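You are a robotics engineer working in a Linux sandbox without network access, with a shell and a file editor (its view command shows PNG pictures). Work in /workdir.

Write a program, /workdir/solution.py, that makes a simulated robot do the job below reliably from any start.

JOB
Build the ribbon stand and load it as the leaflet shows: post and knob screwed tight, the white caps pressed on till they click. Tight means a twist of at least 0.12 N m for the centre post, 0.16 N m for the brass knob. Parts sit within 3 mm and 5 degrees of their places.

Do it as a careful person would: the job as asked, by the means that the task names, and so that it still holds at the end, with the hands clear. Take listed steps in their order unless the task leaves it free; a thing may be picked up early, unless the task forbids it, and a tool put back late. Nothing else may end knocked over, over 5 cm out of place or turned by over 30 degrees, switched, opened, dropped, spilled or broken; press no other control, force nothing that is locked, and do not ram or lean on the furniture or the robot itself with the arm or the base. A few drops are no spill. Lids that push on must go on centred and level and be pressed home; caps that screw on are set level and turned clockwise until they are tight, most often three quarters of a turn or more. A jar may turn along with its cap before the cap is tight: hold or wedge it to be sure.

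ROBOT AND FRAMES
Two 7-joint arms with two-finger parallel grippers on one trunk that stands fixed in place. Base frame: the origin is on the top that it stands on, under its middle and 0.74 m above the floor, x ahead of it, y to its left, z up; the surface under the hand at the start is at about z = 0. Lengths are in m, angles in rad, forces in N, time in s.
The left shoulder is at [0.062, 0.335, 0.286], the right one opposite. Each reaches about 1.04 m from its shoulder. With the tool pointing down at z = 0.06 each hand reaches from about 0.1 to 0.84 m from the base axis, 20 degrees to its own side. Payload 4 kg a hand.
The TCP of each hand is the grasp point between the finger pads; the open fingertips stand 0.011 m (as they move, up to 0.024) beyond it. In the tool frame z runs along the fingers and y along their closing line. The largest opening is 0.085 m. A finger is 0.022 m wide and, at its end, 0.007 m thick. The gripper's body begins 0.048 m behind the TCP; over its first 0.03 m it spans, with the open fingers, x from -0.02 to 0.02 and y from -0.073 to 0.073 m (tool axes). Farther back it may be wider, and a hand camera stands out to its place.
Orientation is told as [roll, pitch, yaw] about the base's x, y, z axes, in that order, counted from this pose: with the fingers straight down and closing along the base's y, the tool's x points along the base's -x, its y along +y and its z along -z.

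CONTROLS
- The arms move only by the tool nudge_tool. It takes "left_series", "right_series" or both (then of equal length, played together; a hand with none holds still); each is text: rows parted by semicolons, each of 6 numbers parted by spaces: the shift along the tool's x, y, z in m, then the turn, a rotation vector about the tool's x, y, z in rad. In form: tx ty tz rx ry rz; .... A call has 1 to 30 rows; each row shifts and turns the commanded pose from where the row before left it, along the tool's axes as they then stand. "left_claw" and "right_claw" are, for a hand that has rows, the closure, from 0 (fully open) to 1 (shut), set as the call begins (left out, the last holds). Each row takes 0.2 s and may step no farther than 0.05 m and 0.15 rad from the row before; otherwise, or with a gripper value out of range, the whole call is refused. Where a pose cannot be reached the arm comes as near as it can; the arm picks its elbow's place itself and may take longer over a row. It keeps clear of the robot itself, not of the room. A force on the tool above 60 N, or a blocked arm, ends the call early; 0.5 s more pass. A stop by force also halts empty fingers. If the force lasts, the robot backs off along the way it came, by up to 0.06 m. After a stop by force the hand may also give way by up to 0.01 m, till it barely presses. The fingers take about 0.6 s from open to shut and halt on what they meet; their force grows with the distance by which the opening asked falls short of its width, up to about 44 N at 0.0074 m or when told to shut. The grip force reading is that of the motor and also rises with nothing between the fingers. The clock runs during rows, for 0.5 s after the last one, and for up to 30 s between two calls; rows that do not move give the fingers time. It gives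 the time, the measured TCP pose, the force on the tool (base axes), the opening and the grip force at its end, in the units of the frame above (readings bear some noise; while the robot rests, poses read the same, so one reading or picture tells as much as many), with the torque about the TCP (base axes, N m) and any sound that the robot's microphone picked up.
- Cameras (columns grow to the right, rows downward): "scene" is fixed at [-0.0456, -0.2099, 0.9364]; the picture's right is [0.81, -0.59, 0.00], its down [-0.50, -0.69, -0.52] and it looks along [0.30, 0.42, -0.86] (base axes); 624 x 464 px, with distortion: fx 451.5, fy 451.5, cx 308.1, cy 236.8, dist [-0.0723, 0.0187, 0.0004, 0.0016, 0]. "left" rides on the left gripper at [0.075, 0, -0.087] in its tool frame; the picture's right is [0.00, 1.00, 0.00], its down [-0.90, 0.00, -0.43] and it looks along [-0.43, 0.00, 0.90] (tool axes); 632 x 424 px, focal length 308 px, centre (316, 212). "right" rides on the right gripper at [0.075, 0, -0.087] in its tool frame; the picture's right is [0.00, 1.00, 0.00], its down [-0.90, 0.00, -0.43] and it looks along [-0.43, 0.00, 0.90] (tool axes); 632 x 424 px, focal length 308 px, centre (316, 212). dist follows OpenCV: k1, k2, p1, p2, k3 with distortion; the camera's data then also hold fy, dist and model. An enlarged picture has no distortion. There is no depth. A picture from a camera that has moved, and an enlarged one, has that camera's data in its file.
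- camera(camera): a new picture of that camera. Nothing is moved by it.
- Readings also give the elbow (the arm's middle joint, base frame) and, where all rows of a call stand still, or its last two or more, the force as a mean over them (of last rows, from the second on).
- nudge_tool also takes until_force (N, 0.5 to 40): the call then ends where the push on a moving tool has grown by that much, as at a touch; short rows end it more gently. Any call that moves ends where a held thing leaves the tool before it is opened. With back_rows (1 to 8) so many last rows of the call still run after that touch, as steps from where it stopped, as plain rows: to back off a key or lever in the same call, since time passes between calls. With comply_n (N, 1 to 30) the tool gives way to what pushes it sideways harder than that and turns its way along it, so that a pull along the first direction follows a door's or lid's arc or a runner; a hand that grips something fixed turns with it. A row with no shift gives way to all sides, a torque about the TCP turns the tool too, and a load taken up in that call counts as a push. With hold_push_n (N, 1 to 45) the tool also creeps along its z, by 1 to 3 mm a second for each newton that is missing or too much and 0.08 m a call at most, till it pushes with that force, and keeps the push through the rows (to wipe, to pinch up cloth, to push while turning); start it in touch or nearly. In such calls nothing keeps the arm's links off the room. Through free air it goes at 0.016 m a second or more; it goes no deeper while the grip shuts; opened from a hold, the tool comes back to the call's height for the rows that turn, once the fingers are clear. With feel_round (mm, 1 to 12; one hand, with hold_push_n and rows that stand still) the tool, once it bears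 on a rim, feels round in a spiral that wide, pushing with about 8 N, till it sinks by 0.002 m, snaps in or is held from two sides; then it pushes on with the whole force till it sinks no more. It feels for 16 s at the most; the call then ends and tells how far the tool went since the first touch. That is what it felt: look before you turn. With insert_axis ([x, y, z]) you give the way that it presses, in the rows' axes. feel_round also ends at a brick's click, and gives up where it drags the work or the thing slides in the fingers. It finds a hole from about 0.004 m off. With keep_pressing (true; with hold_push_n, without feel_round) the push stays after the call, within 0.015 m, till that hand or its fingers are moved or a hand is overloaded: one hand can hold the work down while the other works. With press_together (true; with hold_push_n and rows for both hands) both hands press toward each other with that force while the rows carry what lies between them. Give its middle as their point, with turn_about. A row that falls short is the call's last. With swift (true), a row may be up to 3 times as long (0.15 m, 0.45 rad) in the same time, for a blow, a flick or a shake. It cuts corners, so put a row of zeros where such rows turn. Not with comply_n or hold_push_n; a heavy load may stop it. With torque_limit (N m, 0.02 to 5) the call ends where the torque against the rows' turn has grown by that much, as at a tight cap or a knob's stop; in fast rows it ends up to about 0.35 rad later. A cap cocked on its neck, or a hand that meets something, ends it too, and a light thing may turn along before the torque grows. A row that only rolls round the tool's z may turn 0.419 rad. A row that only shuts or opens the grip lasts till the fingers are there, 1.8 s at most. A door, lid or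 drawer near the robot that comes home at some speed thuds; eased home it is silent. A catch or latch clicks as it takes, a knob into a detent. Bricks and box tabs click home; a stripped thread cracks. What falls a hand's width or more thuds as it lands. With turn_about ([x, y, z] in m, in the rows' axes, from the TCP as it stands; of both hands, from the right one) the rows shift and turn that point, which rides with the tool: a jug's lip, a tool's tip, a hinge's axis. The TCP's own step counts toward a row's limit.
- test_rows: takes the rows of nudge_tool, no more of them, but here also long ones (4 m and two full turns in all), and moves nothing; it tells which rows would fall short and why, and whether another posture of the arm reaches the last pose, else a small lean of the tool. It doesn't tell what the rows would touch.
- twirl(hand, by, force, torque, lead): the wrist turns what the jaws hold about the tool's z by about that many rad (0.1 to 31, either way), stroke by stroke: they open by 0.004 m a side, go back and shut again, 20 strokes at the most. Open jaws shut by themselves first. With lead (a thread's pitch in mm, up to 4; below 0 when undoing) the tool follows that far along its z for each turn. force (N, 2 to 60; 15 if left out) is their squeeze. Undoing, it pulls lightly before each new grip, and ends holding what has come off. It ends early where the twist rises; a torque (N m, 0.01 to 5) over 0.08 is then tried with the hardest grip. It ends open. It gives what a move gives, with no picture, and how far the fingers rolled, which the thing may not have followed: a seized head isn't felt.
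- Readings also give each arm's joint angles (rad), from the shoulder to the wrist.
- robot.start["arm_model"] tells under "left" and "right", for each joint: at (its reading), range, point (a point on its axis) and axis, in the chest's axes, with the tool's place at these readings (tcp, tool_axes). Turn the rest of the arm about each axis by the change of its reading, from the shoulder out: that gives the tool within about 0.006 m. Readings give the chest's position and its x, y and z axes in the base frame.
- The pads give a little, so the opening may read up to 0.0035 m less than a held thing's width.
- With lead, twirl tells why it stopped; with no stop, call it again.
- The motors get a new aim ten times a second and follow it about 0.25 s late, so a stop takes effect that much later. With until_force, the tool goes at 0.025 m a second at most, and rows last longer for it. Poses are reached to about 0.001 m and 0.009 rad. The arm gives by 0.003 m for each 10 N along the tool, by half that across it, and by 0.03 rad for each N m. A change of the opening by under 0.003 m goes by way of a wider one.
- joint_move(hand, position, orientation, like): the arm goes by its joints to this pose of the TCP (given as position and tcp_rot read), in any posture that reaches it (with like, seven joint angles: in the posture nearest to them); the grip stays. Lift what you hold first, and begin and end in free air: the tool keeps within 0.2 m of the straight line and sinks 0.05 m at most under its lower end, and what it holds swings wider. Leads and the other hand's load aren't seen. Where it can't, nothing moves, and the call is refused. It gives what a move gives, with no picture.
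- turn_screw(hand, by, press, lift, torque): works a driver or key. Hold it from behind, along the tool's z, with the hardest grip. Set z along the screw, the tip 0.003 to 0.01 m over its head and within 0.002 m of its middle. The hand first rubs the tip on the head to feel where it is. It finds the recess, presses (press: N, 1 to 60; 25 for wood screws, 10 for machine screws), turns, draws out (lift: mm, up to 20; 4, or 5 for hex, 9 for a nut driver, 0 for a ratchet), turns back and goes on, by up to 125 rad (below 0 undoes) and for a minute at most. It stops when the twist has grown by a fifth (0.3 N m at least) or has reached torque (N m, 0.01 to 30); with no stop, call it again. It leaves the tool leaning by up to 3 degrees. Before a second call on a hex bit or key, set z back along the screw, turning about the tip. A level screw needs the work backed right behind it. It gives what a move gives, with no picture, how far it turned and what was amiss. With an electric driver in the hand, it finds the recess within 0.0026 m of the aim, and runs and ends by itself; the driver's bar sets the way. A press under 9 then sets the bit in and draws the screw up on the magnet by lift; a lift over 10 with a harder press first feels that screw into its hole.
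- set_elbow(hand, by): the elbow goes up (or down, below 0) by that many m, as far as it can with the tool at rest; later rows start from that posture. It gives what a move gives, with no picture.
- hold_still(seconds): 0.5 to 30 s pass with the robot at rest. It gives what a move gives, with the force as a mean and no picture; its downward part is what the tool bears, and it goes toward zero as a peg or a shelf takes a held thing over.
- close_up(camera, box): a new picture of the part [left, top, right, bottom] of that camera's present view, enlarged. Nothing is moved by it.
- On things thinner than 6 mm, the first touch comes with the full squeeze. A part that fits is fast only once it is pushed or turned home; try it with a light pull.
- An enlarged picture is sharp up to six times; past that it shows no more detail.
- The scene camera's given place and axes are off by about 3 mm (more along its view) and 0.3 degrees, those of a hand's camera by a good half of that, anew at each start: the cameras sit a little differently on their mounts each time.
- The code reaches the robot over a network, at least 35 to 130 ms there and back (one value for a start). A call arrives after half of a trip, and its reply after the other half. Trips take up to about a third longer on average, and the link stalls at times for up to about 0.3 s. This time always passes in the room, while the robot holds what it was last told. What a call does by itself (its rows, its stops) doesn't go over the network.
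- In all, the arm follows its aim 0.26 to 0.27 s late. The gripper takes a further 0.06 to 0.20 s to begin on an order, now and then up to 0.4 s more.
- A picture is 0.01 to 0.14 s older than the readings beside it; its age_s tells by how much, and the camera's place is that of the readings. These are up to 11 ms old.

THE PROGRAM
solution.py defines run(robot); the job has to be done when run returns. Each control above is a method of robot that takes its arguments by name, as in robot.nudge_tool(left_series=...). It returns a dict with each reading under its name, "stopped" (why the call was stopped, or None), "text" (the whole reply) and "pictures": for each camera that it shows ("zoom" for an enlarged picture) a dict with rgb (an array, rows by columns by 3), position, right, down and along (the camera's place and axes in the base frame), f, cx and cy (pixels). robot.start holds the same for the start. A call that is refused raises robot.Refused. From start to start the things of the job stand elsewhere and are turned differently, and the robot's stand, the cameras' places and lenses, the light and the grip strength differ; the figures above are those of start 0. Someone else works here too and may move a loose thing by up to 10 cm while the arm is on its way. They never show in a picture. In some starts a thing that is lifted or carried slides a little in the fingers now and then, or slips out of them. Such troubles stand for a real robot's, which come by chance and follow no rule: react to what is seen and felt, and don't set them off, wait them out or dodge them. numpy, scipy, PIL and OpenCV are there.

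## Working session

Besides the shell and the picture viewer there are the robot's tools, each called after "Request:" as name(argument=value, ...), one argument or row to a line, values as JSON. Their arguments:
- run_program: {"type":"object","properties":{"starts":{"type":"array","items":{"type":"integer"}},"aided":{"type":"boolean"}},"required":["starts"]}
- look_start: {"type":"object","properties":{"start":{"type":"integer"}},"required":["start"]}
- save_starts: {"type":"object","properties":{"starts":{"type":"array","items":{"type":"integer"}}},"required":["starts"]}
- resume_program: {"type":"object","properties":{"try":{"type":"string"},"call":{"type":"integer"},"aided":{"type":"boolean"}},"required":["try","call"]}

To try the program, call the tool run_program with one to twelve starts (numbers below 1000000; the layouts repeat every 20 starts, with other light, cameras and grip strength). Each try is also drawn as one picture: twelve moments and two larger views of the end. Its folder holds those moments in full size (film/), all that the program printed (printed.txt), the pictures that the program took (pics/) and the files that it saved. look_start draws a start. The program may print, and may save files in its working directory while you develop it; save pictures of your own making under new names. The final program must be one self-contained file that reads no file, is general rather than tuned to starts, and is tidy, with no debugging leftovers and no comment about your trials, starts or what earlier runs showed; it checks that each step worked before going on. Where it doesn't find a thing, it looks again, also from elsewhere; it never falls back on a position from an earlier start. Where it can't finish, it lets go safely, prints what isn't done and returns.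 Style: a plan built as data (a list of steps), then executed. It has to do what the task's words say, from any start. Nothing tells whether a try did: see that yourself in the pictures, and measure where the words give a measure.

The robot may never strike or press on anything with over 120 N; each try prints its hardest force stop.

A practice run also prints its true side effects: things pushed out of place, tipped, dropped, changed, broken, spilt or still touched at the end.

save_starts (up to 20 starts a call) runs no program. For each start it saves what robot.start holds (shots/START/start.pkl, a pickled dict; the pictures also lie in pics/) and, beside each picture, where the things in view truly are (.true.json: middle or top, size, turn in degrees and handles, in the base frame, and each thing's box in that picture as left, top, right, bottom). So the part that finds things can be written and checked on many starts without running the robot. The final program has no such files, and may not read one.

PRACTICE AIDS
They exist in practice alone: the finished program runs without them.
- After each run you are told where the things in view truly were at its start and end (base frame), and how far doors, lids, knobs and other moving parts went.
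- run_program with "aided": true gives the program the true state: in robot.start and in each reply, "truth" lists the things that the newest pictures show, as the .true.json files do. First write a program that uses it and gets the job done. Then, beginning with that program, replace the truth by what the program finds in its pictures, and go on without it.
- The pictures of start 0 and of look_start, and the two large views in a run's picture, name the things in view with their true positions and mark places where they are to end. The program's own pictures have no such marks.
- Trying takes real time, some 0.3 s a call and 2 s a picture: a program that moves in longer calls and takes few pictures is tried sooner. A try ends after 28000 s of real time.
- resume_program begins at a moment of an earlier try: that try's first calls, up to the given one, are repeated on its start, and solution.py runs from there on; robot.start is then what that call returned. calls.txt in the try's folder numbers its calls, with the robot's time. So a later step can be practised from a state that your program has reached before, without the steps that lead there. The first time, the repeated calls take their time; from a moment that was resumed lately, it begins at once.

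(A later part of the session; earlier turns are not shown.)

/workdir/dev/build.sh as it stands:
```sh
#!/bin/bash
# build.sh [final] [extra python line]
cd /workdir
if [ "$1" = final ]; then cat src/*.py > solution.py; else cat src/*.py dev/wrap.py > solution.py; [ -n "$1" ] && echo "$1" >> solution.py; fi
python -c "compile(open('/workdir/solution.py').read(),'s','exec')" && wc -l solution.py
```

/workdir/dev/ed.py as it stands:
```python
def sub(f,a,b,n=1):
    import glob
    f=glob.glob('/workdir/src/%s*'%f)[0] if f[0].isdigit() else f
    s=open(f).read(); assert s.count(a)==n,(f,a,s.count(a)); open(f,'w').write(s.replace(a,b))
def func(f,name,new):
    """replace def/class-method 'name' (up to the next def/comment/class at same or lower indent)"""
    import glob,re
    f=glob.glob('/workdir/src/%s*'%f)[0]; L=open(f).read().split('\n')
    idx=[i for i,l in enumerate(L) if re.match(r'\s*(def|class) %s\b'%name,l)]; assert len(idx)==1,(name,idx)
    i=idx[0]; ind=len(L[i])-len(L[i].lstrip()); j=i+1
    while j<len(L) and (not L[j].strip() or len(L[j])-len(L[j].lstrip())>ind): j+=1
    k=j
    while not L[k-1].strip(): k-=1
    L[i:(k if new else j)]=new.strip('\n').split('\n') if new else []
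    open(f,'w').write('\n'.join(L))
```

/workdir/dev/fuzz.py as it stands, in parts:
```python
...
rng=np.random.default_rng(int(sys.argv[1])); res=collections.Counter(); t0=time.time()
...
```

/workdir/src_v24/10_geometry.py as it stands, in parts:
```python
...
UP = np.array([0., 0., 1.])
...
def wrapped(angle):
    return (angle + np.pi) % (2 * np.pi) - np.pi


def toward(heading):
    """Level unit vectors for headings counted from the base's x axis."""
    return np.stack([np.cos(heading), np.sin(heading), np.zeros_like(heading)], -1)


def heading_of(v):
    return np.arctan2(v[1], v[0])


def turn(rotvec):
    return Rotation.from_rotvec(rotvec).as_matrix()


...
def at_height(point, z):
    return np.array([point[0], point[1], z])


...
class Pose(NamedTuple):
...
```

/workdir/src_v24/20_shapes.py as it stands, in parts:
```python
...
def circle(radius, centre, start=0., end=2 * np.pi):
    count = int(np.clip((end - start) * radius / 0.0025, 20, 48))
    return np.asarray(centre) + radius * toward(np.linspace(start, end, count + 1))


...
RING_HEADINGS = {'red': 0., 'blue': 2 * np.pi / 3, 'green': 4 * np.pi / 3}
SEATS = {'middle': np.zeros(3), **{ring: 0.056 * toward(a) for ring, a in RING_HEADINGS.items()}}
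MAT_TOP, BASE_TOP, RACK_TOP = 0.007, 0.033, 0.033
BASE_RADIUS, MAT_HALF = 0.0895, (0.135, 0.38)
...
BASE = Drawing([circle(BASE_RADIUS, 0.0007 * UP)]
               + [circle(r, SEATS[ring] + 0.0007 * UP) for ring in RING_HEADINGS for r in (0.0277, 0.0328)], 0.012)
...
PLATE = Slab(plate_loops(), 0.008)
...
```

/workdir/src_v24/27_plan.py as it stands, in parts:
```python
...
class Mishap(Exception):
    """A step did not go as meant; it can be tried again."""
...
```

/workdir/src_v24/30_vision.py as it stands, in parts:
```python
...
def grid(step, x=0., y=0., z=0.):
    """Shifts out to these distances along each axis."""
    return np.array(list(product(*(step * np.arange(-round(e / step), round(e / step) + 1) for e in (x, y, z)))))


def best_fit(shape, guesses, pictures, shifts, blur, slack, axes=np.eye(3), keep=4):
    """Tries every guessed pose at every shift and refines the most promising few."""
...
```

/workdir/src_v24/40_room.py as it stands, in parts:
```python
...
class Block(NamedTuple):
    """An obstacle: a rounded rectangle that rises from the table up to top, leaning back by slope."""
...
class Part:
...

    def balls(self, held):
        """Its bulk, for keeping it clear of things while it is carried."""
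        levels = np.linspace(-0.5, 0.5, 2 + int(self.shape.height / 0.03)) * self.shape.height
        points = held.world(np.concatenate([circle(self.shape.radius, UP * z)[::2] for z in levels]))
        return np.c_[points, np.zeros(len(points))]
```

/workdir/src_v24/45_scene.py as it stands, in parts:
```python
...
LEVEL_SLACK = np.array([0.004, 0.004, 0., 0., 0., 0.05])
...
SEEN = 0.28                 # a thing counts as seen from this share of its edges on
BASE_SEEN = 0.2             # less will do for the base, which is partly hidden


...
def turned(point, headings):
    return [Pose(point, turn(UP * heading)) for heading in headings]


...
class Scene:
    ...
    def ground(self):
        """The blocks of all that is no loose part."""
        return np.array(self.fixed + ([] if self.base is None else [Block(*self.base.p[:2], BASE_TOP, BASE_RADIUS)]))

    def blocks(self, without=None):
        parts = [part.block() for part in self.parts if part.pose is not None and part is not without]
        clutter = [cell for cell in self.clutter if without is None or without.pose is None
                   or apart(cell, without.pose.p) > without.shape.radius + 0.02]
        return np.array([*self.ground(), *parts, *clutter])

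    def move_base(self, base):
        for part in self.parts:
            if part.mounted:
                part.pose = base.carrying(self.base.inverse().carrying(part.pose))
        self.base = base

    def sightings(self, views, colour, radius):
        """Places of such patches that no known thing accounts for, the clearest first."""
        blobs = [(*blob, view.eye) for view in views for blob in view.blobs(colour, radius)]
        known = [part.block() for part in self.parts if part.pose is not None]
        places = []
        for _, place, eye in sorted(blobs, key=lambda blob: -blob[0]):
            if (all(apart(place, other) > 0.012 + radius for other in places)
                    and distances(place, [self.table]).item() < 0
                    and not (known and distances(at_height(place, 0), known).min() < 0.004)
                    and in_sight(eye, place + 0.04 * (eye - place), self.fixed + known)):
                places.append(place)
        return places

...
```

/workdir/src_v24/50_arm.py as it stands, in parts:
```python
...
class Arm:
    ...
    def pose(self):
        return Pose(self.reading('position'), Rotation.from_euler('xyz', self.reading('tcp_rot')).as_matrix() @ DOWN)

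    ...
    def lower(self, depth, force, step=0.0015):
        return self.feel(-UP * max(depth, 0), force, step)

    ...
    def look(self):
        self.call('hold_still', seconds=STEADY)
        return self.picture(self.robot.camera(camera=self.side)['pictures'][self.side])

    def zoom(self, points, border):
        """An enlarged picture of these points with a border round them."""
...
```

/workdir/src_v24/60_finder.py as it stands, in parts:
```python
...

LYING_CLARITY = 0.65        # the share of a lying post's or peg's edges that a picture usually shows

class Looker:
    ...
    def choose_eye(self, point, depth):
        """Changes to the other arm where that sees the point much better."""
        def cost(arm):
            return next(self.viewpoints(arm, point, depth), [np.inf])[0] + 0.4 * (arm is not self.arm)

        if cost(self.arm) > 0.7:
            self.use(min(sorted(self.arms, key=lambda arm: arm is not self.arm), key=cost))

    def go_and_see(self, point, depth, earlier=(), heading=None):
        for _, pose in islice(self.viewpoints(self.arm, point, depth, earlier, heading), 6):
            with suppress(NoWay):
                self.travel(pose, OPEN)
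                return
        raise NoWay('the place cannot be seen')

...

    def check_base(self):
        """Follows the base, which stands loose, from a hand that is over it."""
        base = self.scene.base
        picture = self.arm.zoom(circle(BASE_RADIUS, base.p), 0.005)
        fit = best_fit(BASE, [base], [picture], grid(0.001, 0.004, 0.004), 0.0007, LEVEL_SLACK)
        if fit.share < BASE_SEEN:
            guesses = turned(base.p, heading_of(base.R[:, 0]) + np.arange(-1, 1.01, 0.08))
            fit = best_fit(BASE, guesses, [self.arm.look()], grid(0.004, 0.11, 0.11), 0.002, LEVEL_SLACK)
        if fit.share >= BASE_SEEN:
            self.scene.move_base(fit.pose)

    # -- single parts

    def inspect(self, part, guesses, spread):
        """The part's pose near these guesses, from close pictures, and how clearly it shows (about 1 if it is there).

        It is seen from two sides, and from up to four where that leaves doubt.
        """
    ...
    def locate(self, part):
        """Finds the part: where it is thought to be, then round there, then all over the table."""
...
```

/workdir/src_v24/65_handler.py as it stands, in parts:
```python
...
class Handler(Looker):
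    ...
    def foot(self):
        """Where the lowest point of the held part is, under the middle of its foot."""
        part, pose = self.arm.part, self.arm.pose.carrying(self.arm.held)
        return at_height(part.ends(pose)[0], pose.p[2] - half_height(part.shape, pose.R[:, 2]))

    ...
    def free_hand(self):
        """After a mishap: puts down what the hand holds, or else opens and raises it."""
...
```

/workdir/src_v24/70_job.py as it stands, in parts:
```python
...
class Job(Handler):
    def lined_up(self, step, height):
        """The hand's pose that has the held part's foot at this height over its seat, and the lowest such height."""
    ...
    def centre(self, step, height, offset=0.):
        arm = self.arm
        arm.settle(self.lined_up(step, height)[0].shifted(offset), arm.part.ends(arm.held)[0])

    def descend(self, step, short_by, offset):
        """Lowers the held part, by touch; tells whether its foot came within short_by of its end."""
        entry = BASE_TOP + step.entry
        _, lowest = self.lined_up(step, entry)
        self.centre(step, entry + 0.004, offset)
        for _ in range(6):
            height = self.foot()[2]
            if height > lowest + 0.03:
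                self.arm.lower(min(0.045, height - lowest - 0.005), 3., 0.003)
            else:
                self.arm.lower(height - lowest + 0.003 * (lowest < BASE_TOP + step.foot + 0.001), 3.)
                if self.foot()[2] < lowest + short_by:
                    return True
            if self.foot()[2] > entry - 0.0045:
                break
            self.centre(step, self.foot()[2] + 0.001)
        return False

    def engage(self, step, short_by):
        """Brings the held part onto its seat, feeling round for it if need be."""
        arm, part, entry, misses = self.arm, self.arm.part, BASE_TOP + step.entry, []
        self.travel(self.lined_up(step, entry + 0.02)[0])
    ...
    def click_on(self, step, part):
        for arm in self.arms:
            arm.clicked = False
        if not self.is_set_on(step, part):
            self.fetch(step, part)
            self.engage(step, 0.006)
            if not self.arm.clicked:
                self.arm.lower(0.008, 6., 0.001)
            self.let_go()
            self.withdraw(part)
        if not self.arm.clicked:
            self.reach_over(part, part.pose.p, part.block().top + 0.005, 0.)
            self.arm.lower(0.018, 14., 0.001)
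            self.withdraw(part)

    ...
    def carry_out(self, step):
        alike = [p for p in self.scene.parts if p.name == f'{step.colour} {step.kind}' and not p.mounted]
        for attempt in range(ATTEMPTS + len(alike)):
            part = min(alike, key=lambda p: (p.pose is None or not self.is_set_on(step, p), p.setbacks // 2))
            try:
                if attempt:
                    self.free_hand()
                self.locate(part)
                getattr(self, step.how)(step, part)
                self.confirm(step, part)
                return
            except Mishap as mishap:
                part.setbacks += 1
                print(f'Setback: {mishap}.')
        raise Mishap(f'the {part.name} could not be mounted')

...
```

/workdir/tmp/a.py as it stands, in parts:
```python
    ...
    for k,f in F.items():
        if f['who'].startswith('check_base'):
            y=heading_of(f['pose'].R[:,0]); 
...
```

```bash
cd /workdir && cat > tmp/e.py <<'E'
exec(open('dev/ed.py').read())
sub('70','''            if not self.arm.clicked:
                self.arm.lower(0.008, 6., 0.001)
''','')
sub('45','''BASE_SEEN = 0.2             # less will do for the base, which is partly hidden
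''','')
sub('60','''LYING_CLARITY = 0.65 ''','''BASE_SEEN = 0.06            # the support that is needed for the base, which its load partly hides
LYING_CLARITY = 0.65 ''')
func('60','check_base','''
    def check_base(self):
        """Follows the base, which stands loose, from a hand that is over it."""
        base = self.scene.base
        heading = heading_of(base.R[:, 0])
        picture = self.arm.zoom(circle(BASE_RADIUS, base.p), 0.005)
        fit = best_fit(BASE, [base], [picture], grid(0.001, 0.004, 0.004), 0.0007, LEVEL_SLACK)
        if fit.support < BASE_SEEN:
            far = best_fit(BASE, turned(base.p, heading + np.arange(-1, 1.01, 0.08)), [self.arm.look()],
                           grid(0.004, 0.11, 0.11), 0.002, LEVEL_SLACK)
            if far.support > max(BASE_SEEN, fit.support + 2 * BASE_SEEN):
                self.scene.move_base(far.pose)
        else:
            shift, spin = fit.pose.p - base.p, wrapped(heading_of(fit.pose.R[:, 0]) - heading)
            trust = 0.4 if np.linalg.norm(shift) + 0.056 * abs(spin) < 0.002 else 1.    # small changes are partly noise
            self.scene.move_base(Pose(base.p + trust * shift, turn(UP * (heading + trust * spin))))
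''')
func('70','descend','''
    def descend(self, step, short_by, offset):
        """Lowers the held part, by touch; tells whether its foot came within short_by of its end."""
        entry = BASE_TOP + step.entry
        _, lowest = self.lined_up(step, entry)
        all_the_way = lowest < BASE_TOP + step.foot + 0.001
        self.centre(step, entry + 0.004, offset)
        for _ in range(6):
            height = self.foot()[2]
            if height > lowest + 0.03:
                self.arm.lower(min(0.045, height - lowest - 0.005), 3., 0.003)
            else:
                if not self.arm.lower(height - lowest + 0.006 * all_the_way, 3.) and all_the_way:
                    raise Mishap(f'the {self.arm.part.name} met nothing where its seat should be')
                if self.foot()[2] < lowest + short_by:
                    return True
            if self.foot()[2] > entry - 0.0045:
                break
            self.centre(step, self.foot()[2] + 0.001)
        return False
''')
sub('70','''                    self.free_hand()
                self.locate(part)''','''                    self.free_hand()
                    self.choose_eye(self.scene.base.p, 0.2)
                    self.go_and_see(self.scene.base.p, 0.2)
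                    self.check_base()
                self.locate(part)''')
sub('40','''    def balls(self, held):''','''    def blocks(self):
        if self.shape is not PLATE:
            return [self.block()]
        arms = [self.pose.R @ SEATS[ring] / 2 for ring in RING_HEADINGS]
        return [Block(*(self.pose.p + arm)[:2], self.block().top, 0.015, heading_of(arm), 0.028) for arm in arms]

    def balls(self, held):''')
sub('45','''        parts = [part.block() for part in self.parts if part.pose is not None and part is not without]
''','')
sub('45','''        return np.array([*self.ground(), *parts, *clutter])''','''        return np.array([*self.ground(), *self.part_blocks(without), *clutter])''')
sub('45','''    def blocks(self, without=None):''','''    def part_blocks(self, without=None):
        return [block for part in self.parts if part.pose is not None and part is not without
                for block in part.blocks()]

    def blocks(self, without=None):''')
sub('45','''        known = [part.block() for part in self.parts if part.pose is not None]
''','''        known = self.part_blocks()
''')
E
python tmp/e.py; echo; grep -hE "lower \[[0-9. ]+ 3\. +\]" runs/02[34]_*/log.txt | grep -c True;  grep -E "lower \[[0-9. ]+ 3\. +\]" runs/02[34]_*/log.txt | grep False | sed -E 's/ +/ /g' | cut -c1-170; cat dev/fuzz.py
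```

```text
331
runs/023_start0/log.txt: 432 705.8 lower [0.0089 3. ] -> False [0.3793 0.2536 0.0623] F[-0.4 0.8 1.3] foot [0.372 0.2502 0.0318]
runs/023_start0/log.txt: 512 809.1 lower [0.012 3. ] -> False [0.287 0.2988 0.0977] F[-0.1 -0.4 0.1] foot [0.2865 0.299 0.0647]
runs/023_start15/log.txt: 215 439.4 lower [0.027 3. ] -> False [0.2872 0.0972 0.1109] F[0.8 0.9 0.6] foot [0.2878 0.0988 0.0127]
runs/023_start15/log.txt: 405 715.1 lower [0.0093 3. ] -> False [0.3758 0.0437 0.0622] F[0.1 1.4 2.3] foot [0.3696 0.0491 0.0324]
runs/023_start2/log.txt: 478 787.7 lower [0.0083 3. ] -> False [ 0.287 -0.0004 0.0963] F[-0.9 0. 0.1] foot [ 0.2869 -0.0007 0.0635]
runs/023_start3/log.txt: 428 745.7 lower [0.0111 3. ] -> False [ 0.3701 -0.051 0.0975] F[ 0.5 -0.1 0.1] foot [ 0.3679 -0.0493 0.0657]
runs/024_start14/log.txt: 724 1517.9 lower [0.0181 3. ] -> False [0.3285 0.1962 0.1539] F[ 0.6 0.5 -0.7] foot [0.3276 0.1905 0.1252]
FUZZ=1
exec(open('/workdir/dev/kin.py').read())
import io,contextlib,collections
rng=np.random.default_rng(int(sys.argv[1])); res=collections.Counter(); t0=time.time()
while time.time()-t0<float(sys.argv[2]):
    n=rng.choice([0,2,3,5,8,9,13,15,18,19]); j,r=job_for(n); i=rng.choice([0,0,1,3,4,5,6,9,11,13,14,14,15,17]); r.step=PLAN[i]
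    for st,p in zip(PLAN[:i],j.scene.parts): p.pose=j.seat(st,p); p.mounted=True
    p=j.scene.parts[i]; src=p.pose.p
    for q in j.scene.parts[i+1:]:
        if q.name==p.name: q.name+='x'
    for _ in range(200):
        u=rng.uniform(); pl=src*(1-u)+j.scene.base.p*u+rng.normal(size=3)*0.05
        tilt=0 if p.shape is PLATE else np.pi/2 if p.is_long else rng.choice([0,np.pi/2,np.pi/2]+[np.pi]*(not p.is_roll)+[0.97]*(p.shape is KNOB))
        R=turn(toward(rng.uniform(0,6.28))*tilt)@turn(UP*rng.uniform(0,6.28)); fl=floor_under(at_height(pl,0.02),j.scene.ground())
        p.pose=Pose(at_height(pl,fl+half_height(p.shape,R[:,2])),R); B=j.scene.blocks(p); g=gaps(p.pose,p.balls(ORIGIN),B[B[:,2]>fl+0.001]).min()
        if 0<g<(0.004 if sys.argv[3]=='tight' else 1): break
    else: continue
    pose=p.pose; EV.clear(); out=io.StringIO(); ATTEMPTS=8
    try:
        with contextlib.redirect_stdout(out): j.locate(p); getattr(j,r.step.how)(r.step,p)
        res[p.kind.shape is CAP and 'cap' or r.step.kind,'ok']+=1; res['push']+=any('PUSH' in e for e in EV)
    except Mishap as m:
        res[r.step.kind,'FAIL']+=1; print(n,p.name,pose.p.round(3),pose.R[:,2].round(2),'now',p.pose and p.pose.p.round(3),'base %.3f'%apart(pose.p,j.scene.base.p),str(m)[:40],[e[:4] for e in EV],flush=True)
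print(sorted(res.items(),key=str))
```

```bash
cd /workdir && python - <<'E'
exec(open('dev/ed.py').read())
sub('dev/fuzz.py','''        tilt=0 if''','''        if sys.argv[3]=='base': pl=j.scene.base.p+rng.uniform(0.02,0.088)*toward(rng.uniform(0,6.28))
        tilt=0 if''')
sub('dev/fuzz.py','at_height(pl,0.02)','at_height(pl,0.04 if sys.argv[3]=="base" else 0.02)')
E
cat dev/kin.py; (python dev/fuzz.py 1 240 base > tmp/f1.txt &  python dev/fuzz.py 2 240 base > tmp/f2.txt; wait); cat tmp/f1.txt tmp/f2.txt | cut -c1-200
```

```text
exec(open('/workdir/dev/vis.py').read())
SC=pickle.load(open('/workdir/dev/scenes.pkl','rb'))
class Fake:
    class Refused(Exception): pass
    def __init__(s,n): s.start=pickle.load(open('/workdir/shots/%d/start.pkl'%n,'rb')); s.r={k:v for k,v in s.start.items() if k!='pictures'}; s.t=0; s.n=0; s.r['stopped']=None
    def out(s,t,stopped=None): s.t+=t; s.n+=1; s.r['stopped']=stopped; return dict(s.r)
    def joint_move(s,hand,position,orientation,like):
        arm=getattr(s.job,hand); q=arm.posture(Pose(np.array(position),Rotation.from_euler('xyz',orientation).as_matrix()@DOWN))
        d=np.abs(q-s.r[hand+'_joint angles']).max(); s.r.update({hand+'_position':position,hand+'_tcp_rot':orientation,hand+'_joint angles':q}); return s.out(0.75+3.1*d)
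    def hold_still(s,seconds): return s.out(seconds)
    def twirl(s,**k): return s.out(0,'rose to the torque')
    def nudge_tool(s,**k):
        h='left' if 'left_series' in k else 'right'; arm=getattr(s.job,h); rows=np.array([r.split() for r in k[h+'_series'].split(';')],float)
        p=arm.pose.world(rows[:,:3].sum(0)); st=None
        if 'until_force' in k and arm.part is not None:
            f=s.job.foot(); fl=BASE_TOP+s.step.foot if apart(f,s.job.scene.base.p)<0.08 else MAT_TOP
            if f[2]+p[2]-arm.pose.p[2]<fl: p[2]=arm.pose.p[2]+fl-f[2]; st='force'; s.r['heard']='snap'
        s.r[h+'_position']=p; s.r[h+'_joint angles']=q=arm.posture(Pose(p,arm.pose.R))
        if q[3]>2.53 or q[3]<0.1 or abs(q[5])>2.04: print('   LIMIT',q.round(2))
        if h+'_claw' in k:
            w=OPEN*(1-k[h+'_claw'])
            if w==0 and sys._getframe(4).f_code.co_name=='pick_up': w=KINDS[s.step.kind].width
            s.r[h+'_gripper_width']=w
        return s.out(0.7+0.2*len(rows),st)
class FP:
    def __init__(s,arm): s.camera=arm.pose.carrying(CAMERA)
def _zoom(arm,*a): arm.call('hold_still',seconds=0.6); return FP(arm)
Arm.zoom=Arm.look=_zoom
best_fit=lambda shape,g,*a,**k: Fit(g[0],1,0.7)
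refined=lambda shape,g,*a,**k: Fit(g,1,0.7)
Job.check_grip=lambda s: True
Job.check_base=lambda s: None
def job_for(n):
    st=SC[n]; r=Fake(n); j=r.job=Job(r); sc=j.scene
    sc.base,sc.mat=Pose(*st['base']),Pose(*st['mat']); sc.fixed=[Block(*b) for b in st['fixed']]; sc.clutter=[Block(*b) for b in st.get('clutter',[])]
    for p,(pose,m) in zip(sc.parts,st['parts']): p.pose=None if pose is None else Pose(*pose)
    j.middle=sc.base.p[1]; j.arm=j.left
    for a in j.arms: a.swing_to(a.rest(j.middle))
    return j,r
EV=[]
def _ev(cls,name,f):
    g=getattr(cls,name)
    def h(s,*a,**k): EV.append(f(s,*a)); return g(s,*a,**k)
    setattr(cls,name,h)
_ev(Job,'put_down',lambda s,t:'put '+s.arm.part.name.split()[1]); _ev(Job,'push_free',lambda s,p:'PUSH '+p.name)
if __name__=='__main__' and 'FUZZ' not in globals():
  for n in map(int,sys.argv[1:]) if sys.argv[1:] else sorted(SC):
    j,r=job_for(n); t=time.time(); EV.clear()
    for r.step in PLAN:
        if all(p.pose is None for p in j.scene.parts if p.name==r.step.colour+' '+r.step.kind and not p.mounted): continue
        try: j.carry_out(r.step)
        except Mishap as m: print('FAIL',m); break
    j.leave(); print(n,'sim %.0f calls %d cpu %.0f'%(r.t,r.n,time.time()-t),EV,flush=True)
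8 pink spool [0.338 0.107 0.046] [0. 0. 1.] now [0.338 0.107 0.046] base 0.049 the hands cannot get at the pink spool ['PUSH']
8 white cap [0.349 0.189 0.042] [ 0.  0. -1.] now [0.349 0.189 0.042] base 0.051 the hands cannot get at the white cap ['PUSH']
18 teal tape [0.335 0.194 0.057] [ 0.99  0.11 -0.  ] now [0.335 0.194 0.057] base 0.059 the hands cannot get at the teal tape ['PUSH']
8 white cap [0.348 0.12  0.042] [0. 0. 1.] now [0.348 0.12  0.042] base 0.045 the hands cannot get at the white cap ['PUSH']
19 wood peg [0.291 0.322 0.039] [-0.75  0.66  0.  ] now [0.343 0.297 0.039] base 0.076 the wood peg could not be stood upright ['PUSH', 'PUSH', 'PUSH', 'PUSH', 'PUSH', 'PUSH', 'PUSH', 'PUSH']
5 brass knob [0.328 0.009 0.048] [-0.94  0.33  0.  ] now [0.328 0.009 0.048] base 0.061 the hands cannot get at the brass knob ['PUSH']
8 pink spool [0.247 0.155 0.06 ] [-0.37 -0.93  0.  ] now [0.247 0.155 0.06 ] base 0.069 the hands cannot get at the pink spool ['PUSH']
5 brass knob [ 0.328 -0.004  0.048] [0.24 0.97 0.  ] now [ 0.328 -0.004  0.048] base 0.049 the hands cannot get at the brass knob ['PUSH']
19 brass knob [0.326 0.204 0.045] [0. 0. 1.] now [0.326 0.204 0.045] base 0.048 the hands cannot get at the brass knob ['PUSH']
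8 teal tape [0.268 0.145 0.046] [0. 0. 1.] now [0.268 0.145 0.046] base 0.048 the hands cannot get at the teal tape ['PUSH']
8 white cap [0.321 0.192 0.042] [-0. -0. -1.] now [0.321 0.192 0.042] base 0.042 the hands cannot get at the white cap ['PUSH']
0 white cap [0.27  0.252 0.043] [ 0.88 -0.47  0.  ] now [0.27  0.252 0.043] base 0.044 the hands cannot get at the white cap ['PUSH']
5 teal tape [ 0.359 -0.1    0.057] [-0.71 -0.7  -0.  ] now [ 0.359 -0.1    0.057] base 0.067 the hands cannot get at the teal tape ['PUSH']
19 white cap [0.267 0.246 0.043] [-1.   0.1  0. ] now [0.267 0.246 0.043] base 0.047 the hands cannot get at the white cap ['PUSH']
5 wood peg [ 0.29  -0.044  0.039] [-0.34  0.94 -0.  ] now [ 0.29  -0.044  0.039] base 0.026 the hands cannot get at the wood peg ['PUSH']
0 brown plate [0.289 0.328 0.037] [0. 0. 1.] now [0.289 0.328 0.037] base 0.082 the hands cannot get at the brown plate ['PUSH']
5 teal tape [ 0.277 -0.05   0.046] [0. 0. 1.] now [ 0.277 -0.05   0.046] base 0.038 the hands cannot get at the teal tape ['PUSH']
0 teal tape [0.261 0.248 0.046] [0. 0. 1.] now [0.261 0.248 0.046] base 0.054 the hands cannot get at the teal tape ['PUSH']
3 blue tape [ 0.344 -0.074  0.046] [0. 0. 1.] now [ 0.344 -0.074  0.046] base 0.038 the hands cannot get at the blue tape ['PUSH']
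8 white cap [0.264 0.161 0.043] [-0.84  0.54  0.  ] now [0.264 0.161 0.043] base 0.052 the hands cannot get at the white cap ['PUSH']
15 brass knob [0.273 0.05  0.045] [0. 0. 1.] now [0.273 0.05  0.045] base 0.042 the hands cannot get at the brass knob ['PUSH']
13 white cap [ 0.286 -0.051  0.042] [0. 0. 1.] now [ 0.286 -0.051  0.042] base 0.029 the hands cannot get at the white cap ['PUSH']
13 teal tape [ 0.336 -0.108  0.057] [-0.98  0.2   0.  ] now [ 0.336 -0.108  0.057] base 0.061 the hands cannot get at the teal tape ['PUSH']
8 brass knob [0.348 0.186 0.045] [0. 0. 1.] now [0.348 0.186 0.045] base 0.048 the hands cannot get at the brass knob ['PUSH']
2 white cap [ 0.335 -0.101  0.043] [-0.52 -0.85  0.  ] now [ 0.335 -0.101  0.043] base 0.055 the hands cannot get at the white cap ['PUSH']
[('push', 5), (('bobbin', 'ok'), 8), (('cap', 'FAIL'), 8), (('cap', 'ok'), 7), (('knob', 'FAIL'), 5), (('knob', 'ok'), 8), (('peg', 'FAIL'), 2), (('peg', 'ok'), 22), (('plate', 'FAIL'), 1), (('plate',
0 teal tape [0.33  0.195 0.057] [-0.16 -0.99  0.  ] now [0.33  0.195 0.057] base 0.057 the hands cannot get at the teal tape ['PUSH']
19 teal tape [0.336 0.203 0.046] [0. 0. 1.] now [0.336 0.203 0.046] base 0.052 the hands cannot get at the teal tape ['PUSH']
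0 pink spool [0.333 0.214 0.06 ] [0.99 0.17 0.  ] now [0.333 0.214 0.06 ] base 0.041 the hands cannot get at the pink spool ['PUSH']
3 brass knob [ 0.271 -0.049  0.047] [ 0.35 -0.75  0.57] now [ 0.271 -0.049  0.047] base 0.043 the hands cannot get at the brass knob ['PUSH']
13 teal tape [ 0.33  -0.03   0.057] [ 0.78 -0.62 -0.  ] now [ 0.33  -0.03   0.057] base 0.025 the hands cannot get at the teal tape ['PUSH']
13 teal tape [ 0.351 -0.101  0.057] [0.62 0.79 0.  ] now [ 0.351 -0.101  0.057] base 0.061 the hands cannot get at the teal tape ['PUSH']
9 white cap [0.33  0.188 0.043] [-0.08 -1.    0.  ] now [0.33  0.188 0.043] base 0.042 the hands cannot get at the white cap ['PUSH']
18 pink spool [0.341 0.289 0.06 ] [ 0.82 -0.58  0.  ] now [0.341 0.289 0.06 ] base 0.047 the hands cannot get at the pink spool ['PUSH']
13 white cap [ 0.343 -0.021  0.042] [ 0.  0. -1.] now [ 0.343 -0.021  0.042] base 0.040 the hands cannot get at the white cap ['PUSH']
13 white cap [ 0.272 -0.036  0.043] [-0.3  -0.95  0.  ] now [ 0.272 -0.036  0.043] base 0.046 the hands cannot get at the white cap ['PUSH']
0 white cap [0.274 0.255 0.043] [ 0.57 -0.82  0.  ] now [0.274 0.255 0.043] base 0.041 the hands cannot get at the white cap ['PUSH']
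19 white cap [0.277 0.25  0.043] [-0.65 -0.76  0.  ] now [0.277 0.25  0.043] base 0.038 the hands cannot get at the white cap ['PUSH']
5 brass knob [ 0.34  -0.016  0.048] [-0.79  0.61  0.  ] now [ 0.34  -0.016  0.048] base 0.043 the hands cannot get at the brass knob ['PUSH']
19 white cap [0.33  0.283 0.043] [-0.  0. -1.] now [0.33  0.283 0.043] base 0.036 the hands cannot get at the white cap ['PUSH']
18 brass knob [0.328 0.187 0.047] [-0.62 -0.54  0.57] now [0.328 0.187 0.047] base 0.064 the hands cannot get at the brass knob ['PUSH']
2 white cap [ 0.268 -0.062  0.043] [ 0.  0. -1.] now [ 0.268 -0.062  0.043] base 0.048 the hands cannot get at the white cap ['PUSH']
2 brass knob [ 0.338 -0.097  0.045] [ 0. -0. -1.] now [ 0.338 -0.097  0.045] base 0.052 the hands cannot get at the brass knob ['PUSH']
5 white cap [ 0.349 -0.012  0.042] [ 0.  0. -1.] now [ 0.349 -0.012  0.042] base 0.052 the hands cannot get at the white cap ['PUSH']
19 brown plate [0.373 0.248 0.037] [0. 0. 1.] now [0.373 0.248 0.037] base 0.058 the hands cannot get at the brown plate ['PUSH']
13 brass knob [ 0.257 -0.049  0.048] [-0.35  0.94  0.  ] now [ 0.257 -0.049  0.048] base 0.058 the hands cannot get at the brass knob ['PUSH']
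13 white cap [ 0.362 -0.008  0.043] [-0.97 -0.24  0.  ] now [ 0.362 -0.008  0.043] base 0.063 the hands cannot get at the white cap ['PUSH']
2 brass knob [ 0.336 -0.002  0.048] [0.9  0.45 0.  ] now [ 0.336 -0.002  0.048] base 0.053 the hands cannot get at the brass knob ['PUSH']
[('push', 4), (('bobbin', 'ok'), 7), (('cap', 'FAIL'), 9), (('cap', 'ok'), 17), (('knob', 'FAIL'), 6), (('knob', 'ok'), 15), (('peg', 'ok'), 22), (('plate', 'FAIL'), 1), (('plate', 'ok'), 7), (('post'
```

```bash
cd /workdir && for d in runs/02[2-4]_*; do grep -B7 -A40 "slipped out" $d/log.txt | grep -E "slipped|STOPPED|fingers 0.000|inspect ->.*clarity (0.[7-9]|1)" | sed -E "s/ +/ /g; s/F\[[^]]*\]//; s|^|$(basename $d) |" | cut -c1-160; done
```

```text
023_start15  862 1319.7 fingers 0.000 -> 0.0295 37.7 N  [0.2524 0.1874 0.0376]
023_start15  864 1322.7 STOPPED nudge_tool stopped in row 8 (right hand): the held thing left the tool; the commanded pose is now the measured one
023_start15  864 1322.7 PRINT Setback: the brass knob slipped out of the fingers.
023_start15  893 1368.1 fingers 0.000 -> 0.0319 37.7 N  [0.2774 0.2215 0.0329]
023_start15  924 1416.8 fingers 0.000 -> 0.0309 37.4 N  [ 0.2852 -0.1946 0.0354]
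023_start15  926 1420.0 STOPPED nudge_tool stopped in row 9 (left hand): the held thing left the tool; the commanded pose is now the measured one
023_start15  926 1420.0 PRINT Setback: the brass knob slipped out of the fingers.
023_start15  950 1449.4 fingers 0.000 -> 0.0241 37.5 N  [ 0.2952 -0.1344 0.038 ]
023_start15  969 1473.8 fingers 0.000 -> 0.0314 37.6 N  [ 0.2957 -0.1453 0.0375]
023_start3  237 471.6 fingers 0.000 -> 0.0116 42.9 N  [0.4189 0.2701 0.1109]
023_start3  239 475.3 PRINT Setback: the wood peg slipped out of the fingers.
023_start3  276 534.0 fingers 0.000 -> 0.0115 43.0 N  [0.2896 0.1173 0.034 ]
024_start19  413 798.5 fingers 0.000 -> 0.0476 30.0 N  [0.1757 0.3252 0.0346]
024_start19  415 802.1 STOPPED joint_move stopped (left hand): the held thing left the tool; the commanded pose is now the measured one
024_start19  415 802.1 PRINT Setback: the yellow tape slipped out of the fingers.
024_start19  429 820.5 inspect -> [0.1766 0.3201 0.0171] ax[-0.175 0.002 0.985] clarity 1.24
024_start19  436 831.1 fingers 0.000 -> 0.0483 29.6 N  [0.1815 0.3236 0.0363]
024_start19  667 1154.9 fingers 0.000 -> 0.0297 30.1 N  [0.2478 0.036 0.0374]
024_start19  669 1158.1 STOPPED joint_move stopped (left hand): the held thing left the tool; the commanded pose is now the measured one
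024_start19  669 1158.1 PRINT Setback: the brass knob slipped out of the fingers.
024_start19  682 1172.5 inspect -> [0.2289 0.0413 0.0223] ax[-0.028 1. -0.011] clarity 0.91
024_start19  696 1196.8 fingers 0.000 -> 0.0315 29.2 N  [0.2255 0.0541 0.0341]
024_start19  714 1226.7 inspect -> [ 0.4077 -0.0701 0.0191] ax[ 0.001 -0.005 1. ] clarity 0.94
024_start19  721 1235.7 fingers 0.000 -> 0.0300 29.8 N  [ 0.4074 -0.0703 0.0377]
024_start3  242 535.8 fingers 0.000 -> 0.0437 42.6 N  [ 0.4271 -0.3242 0.0386]
024_start3  244 539.0 STOPPED joint_move stopped (left hand): the held thing left the tool; the commanded pose is now the measured one
024_start3  244 539.0 PRINT Setback: the green bobbin slipped out of the fingers.
024_start3  257 558.2 inspect -> [ 0.4145 -0.3032 0.0202] ax[ 0.005 -0.008 1. ] clarity 1.16
024_start3  265 571.5 fingers 0.000 -> 0.0420 42.9 N  [ 0.4054 -0.3016 0.0384]
024_start8  375 781.6 fingers 0.000 -> 0.0436 42.2 N  [ 0.2053 -0.0784 0.0412]
024_start8  377 784.4 STOPPED joint_move stopped (left hand): the held thing left the tool; the commanded pose is now the measured one
024_start8  377 784.4 PRINT Setback: the orange bobbin slipped out of the fingers.
024_start8  390 799.5 inspect -> [ 0.2072 -0.0753 0.0205] ax[-0.006 -0.002 1. ] clarity 1.22
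024_start8  397 810.0 fingers 0.000 -> 0.0417 42.5 N  [ 0.2074 -0.075 0.0418]
024_start8  420 839.5 inspect -> [0.2867 0.102 0.0724] ax[-0.003 -0.003 1. ] clarity 1.05
```

```bash
cd /workdir && python dev/undef.py | grep -v "unused local"; timeout 300 python dev/kin.py 0 9 && dev/build.sh
```

```text
unused globals {'run'}
unused methods set()
long lines []
   LIMIT [ 1.22  1.14  0.    0.   -0.    2.   -0.95]
0 sim 869 calls 528 cpu 19 ['put knob']
9 sim 929 calls 569 cpu 19 ['put plate', 'put knob', 'put knob']
1795 solution.py
```

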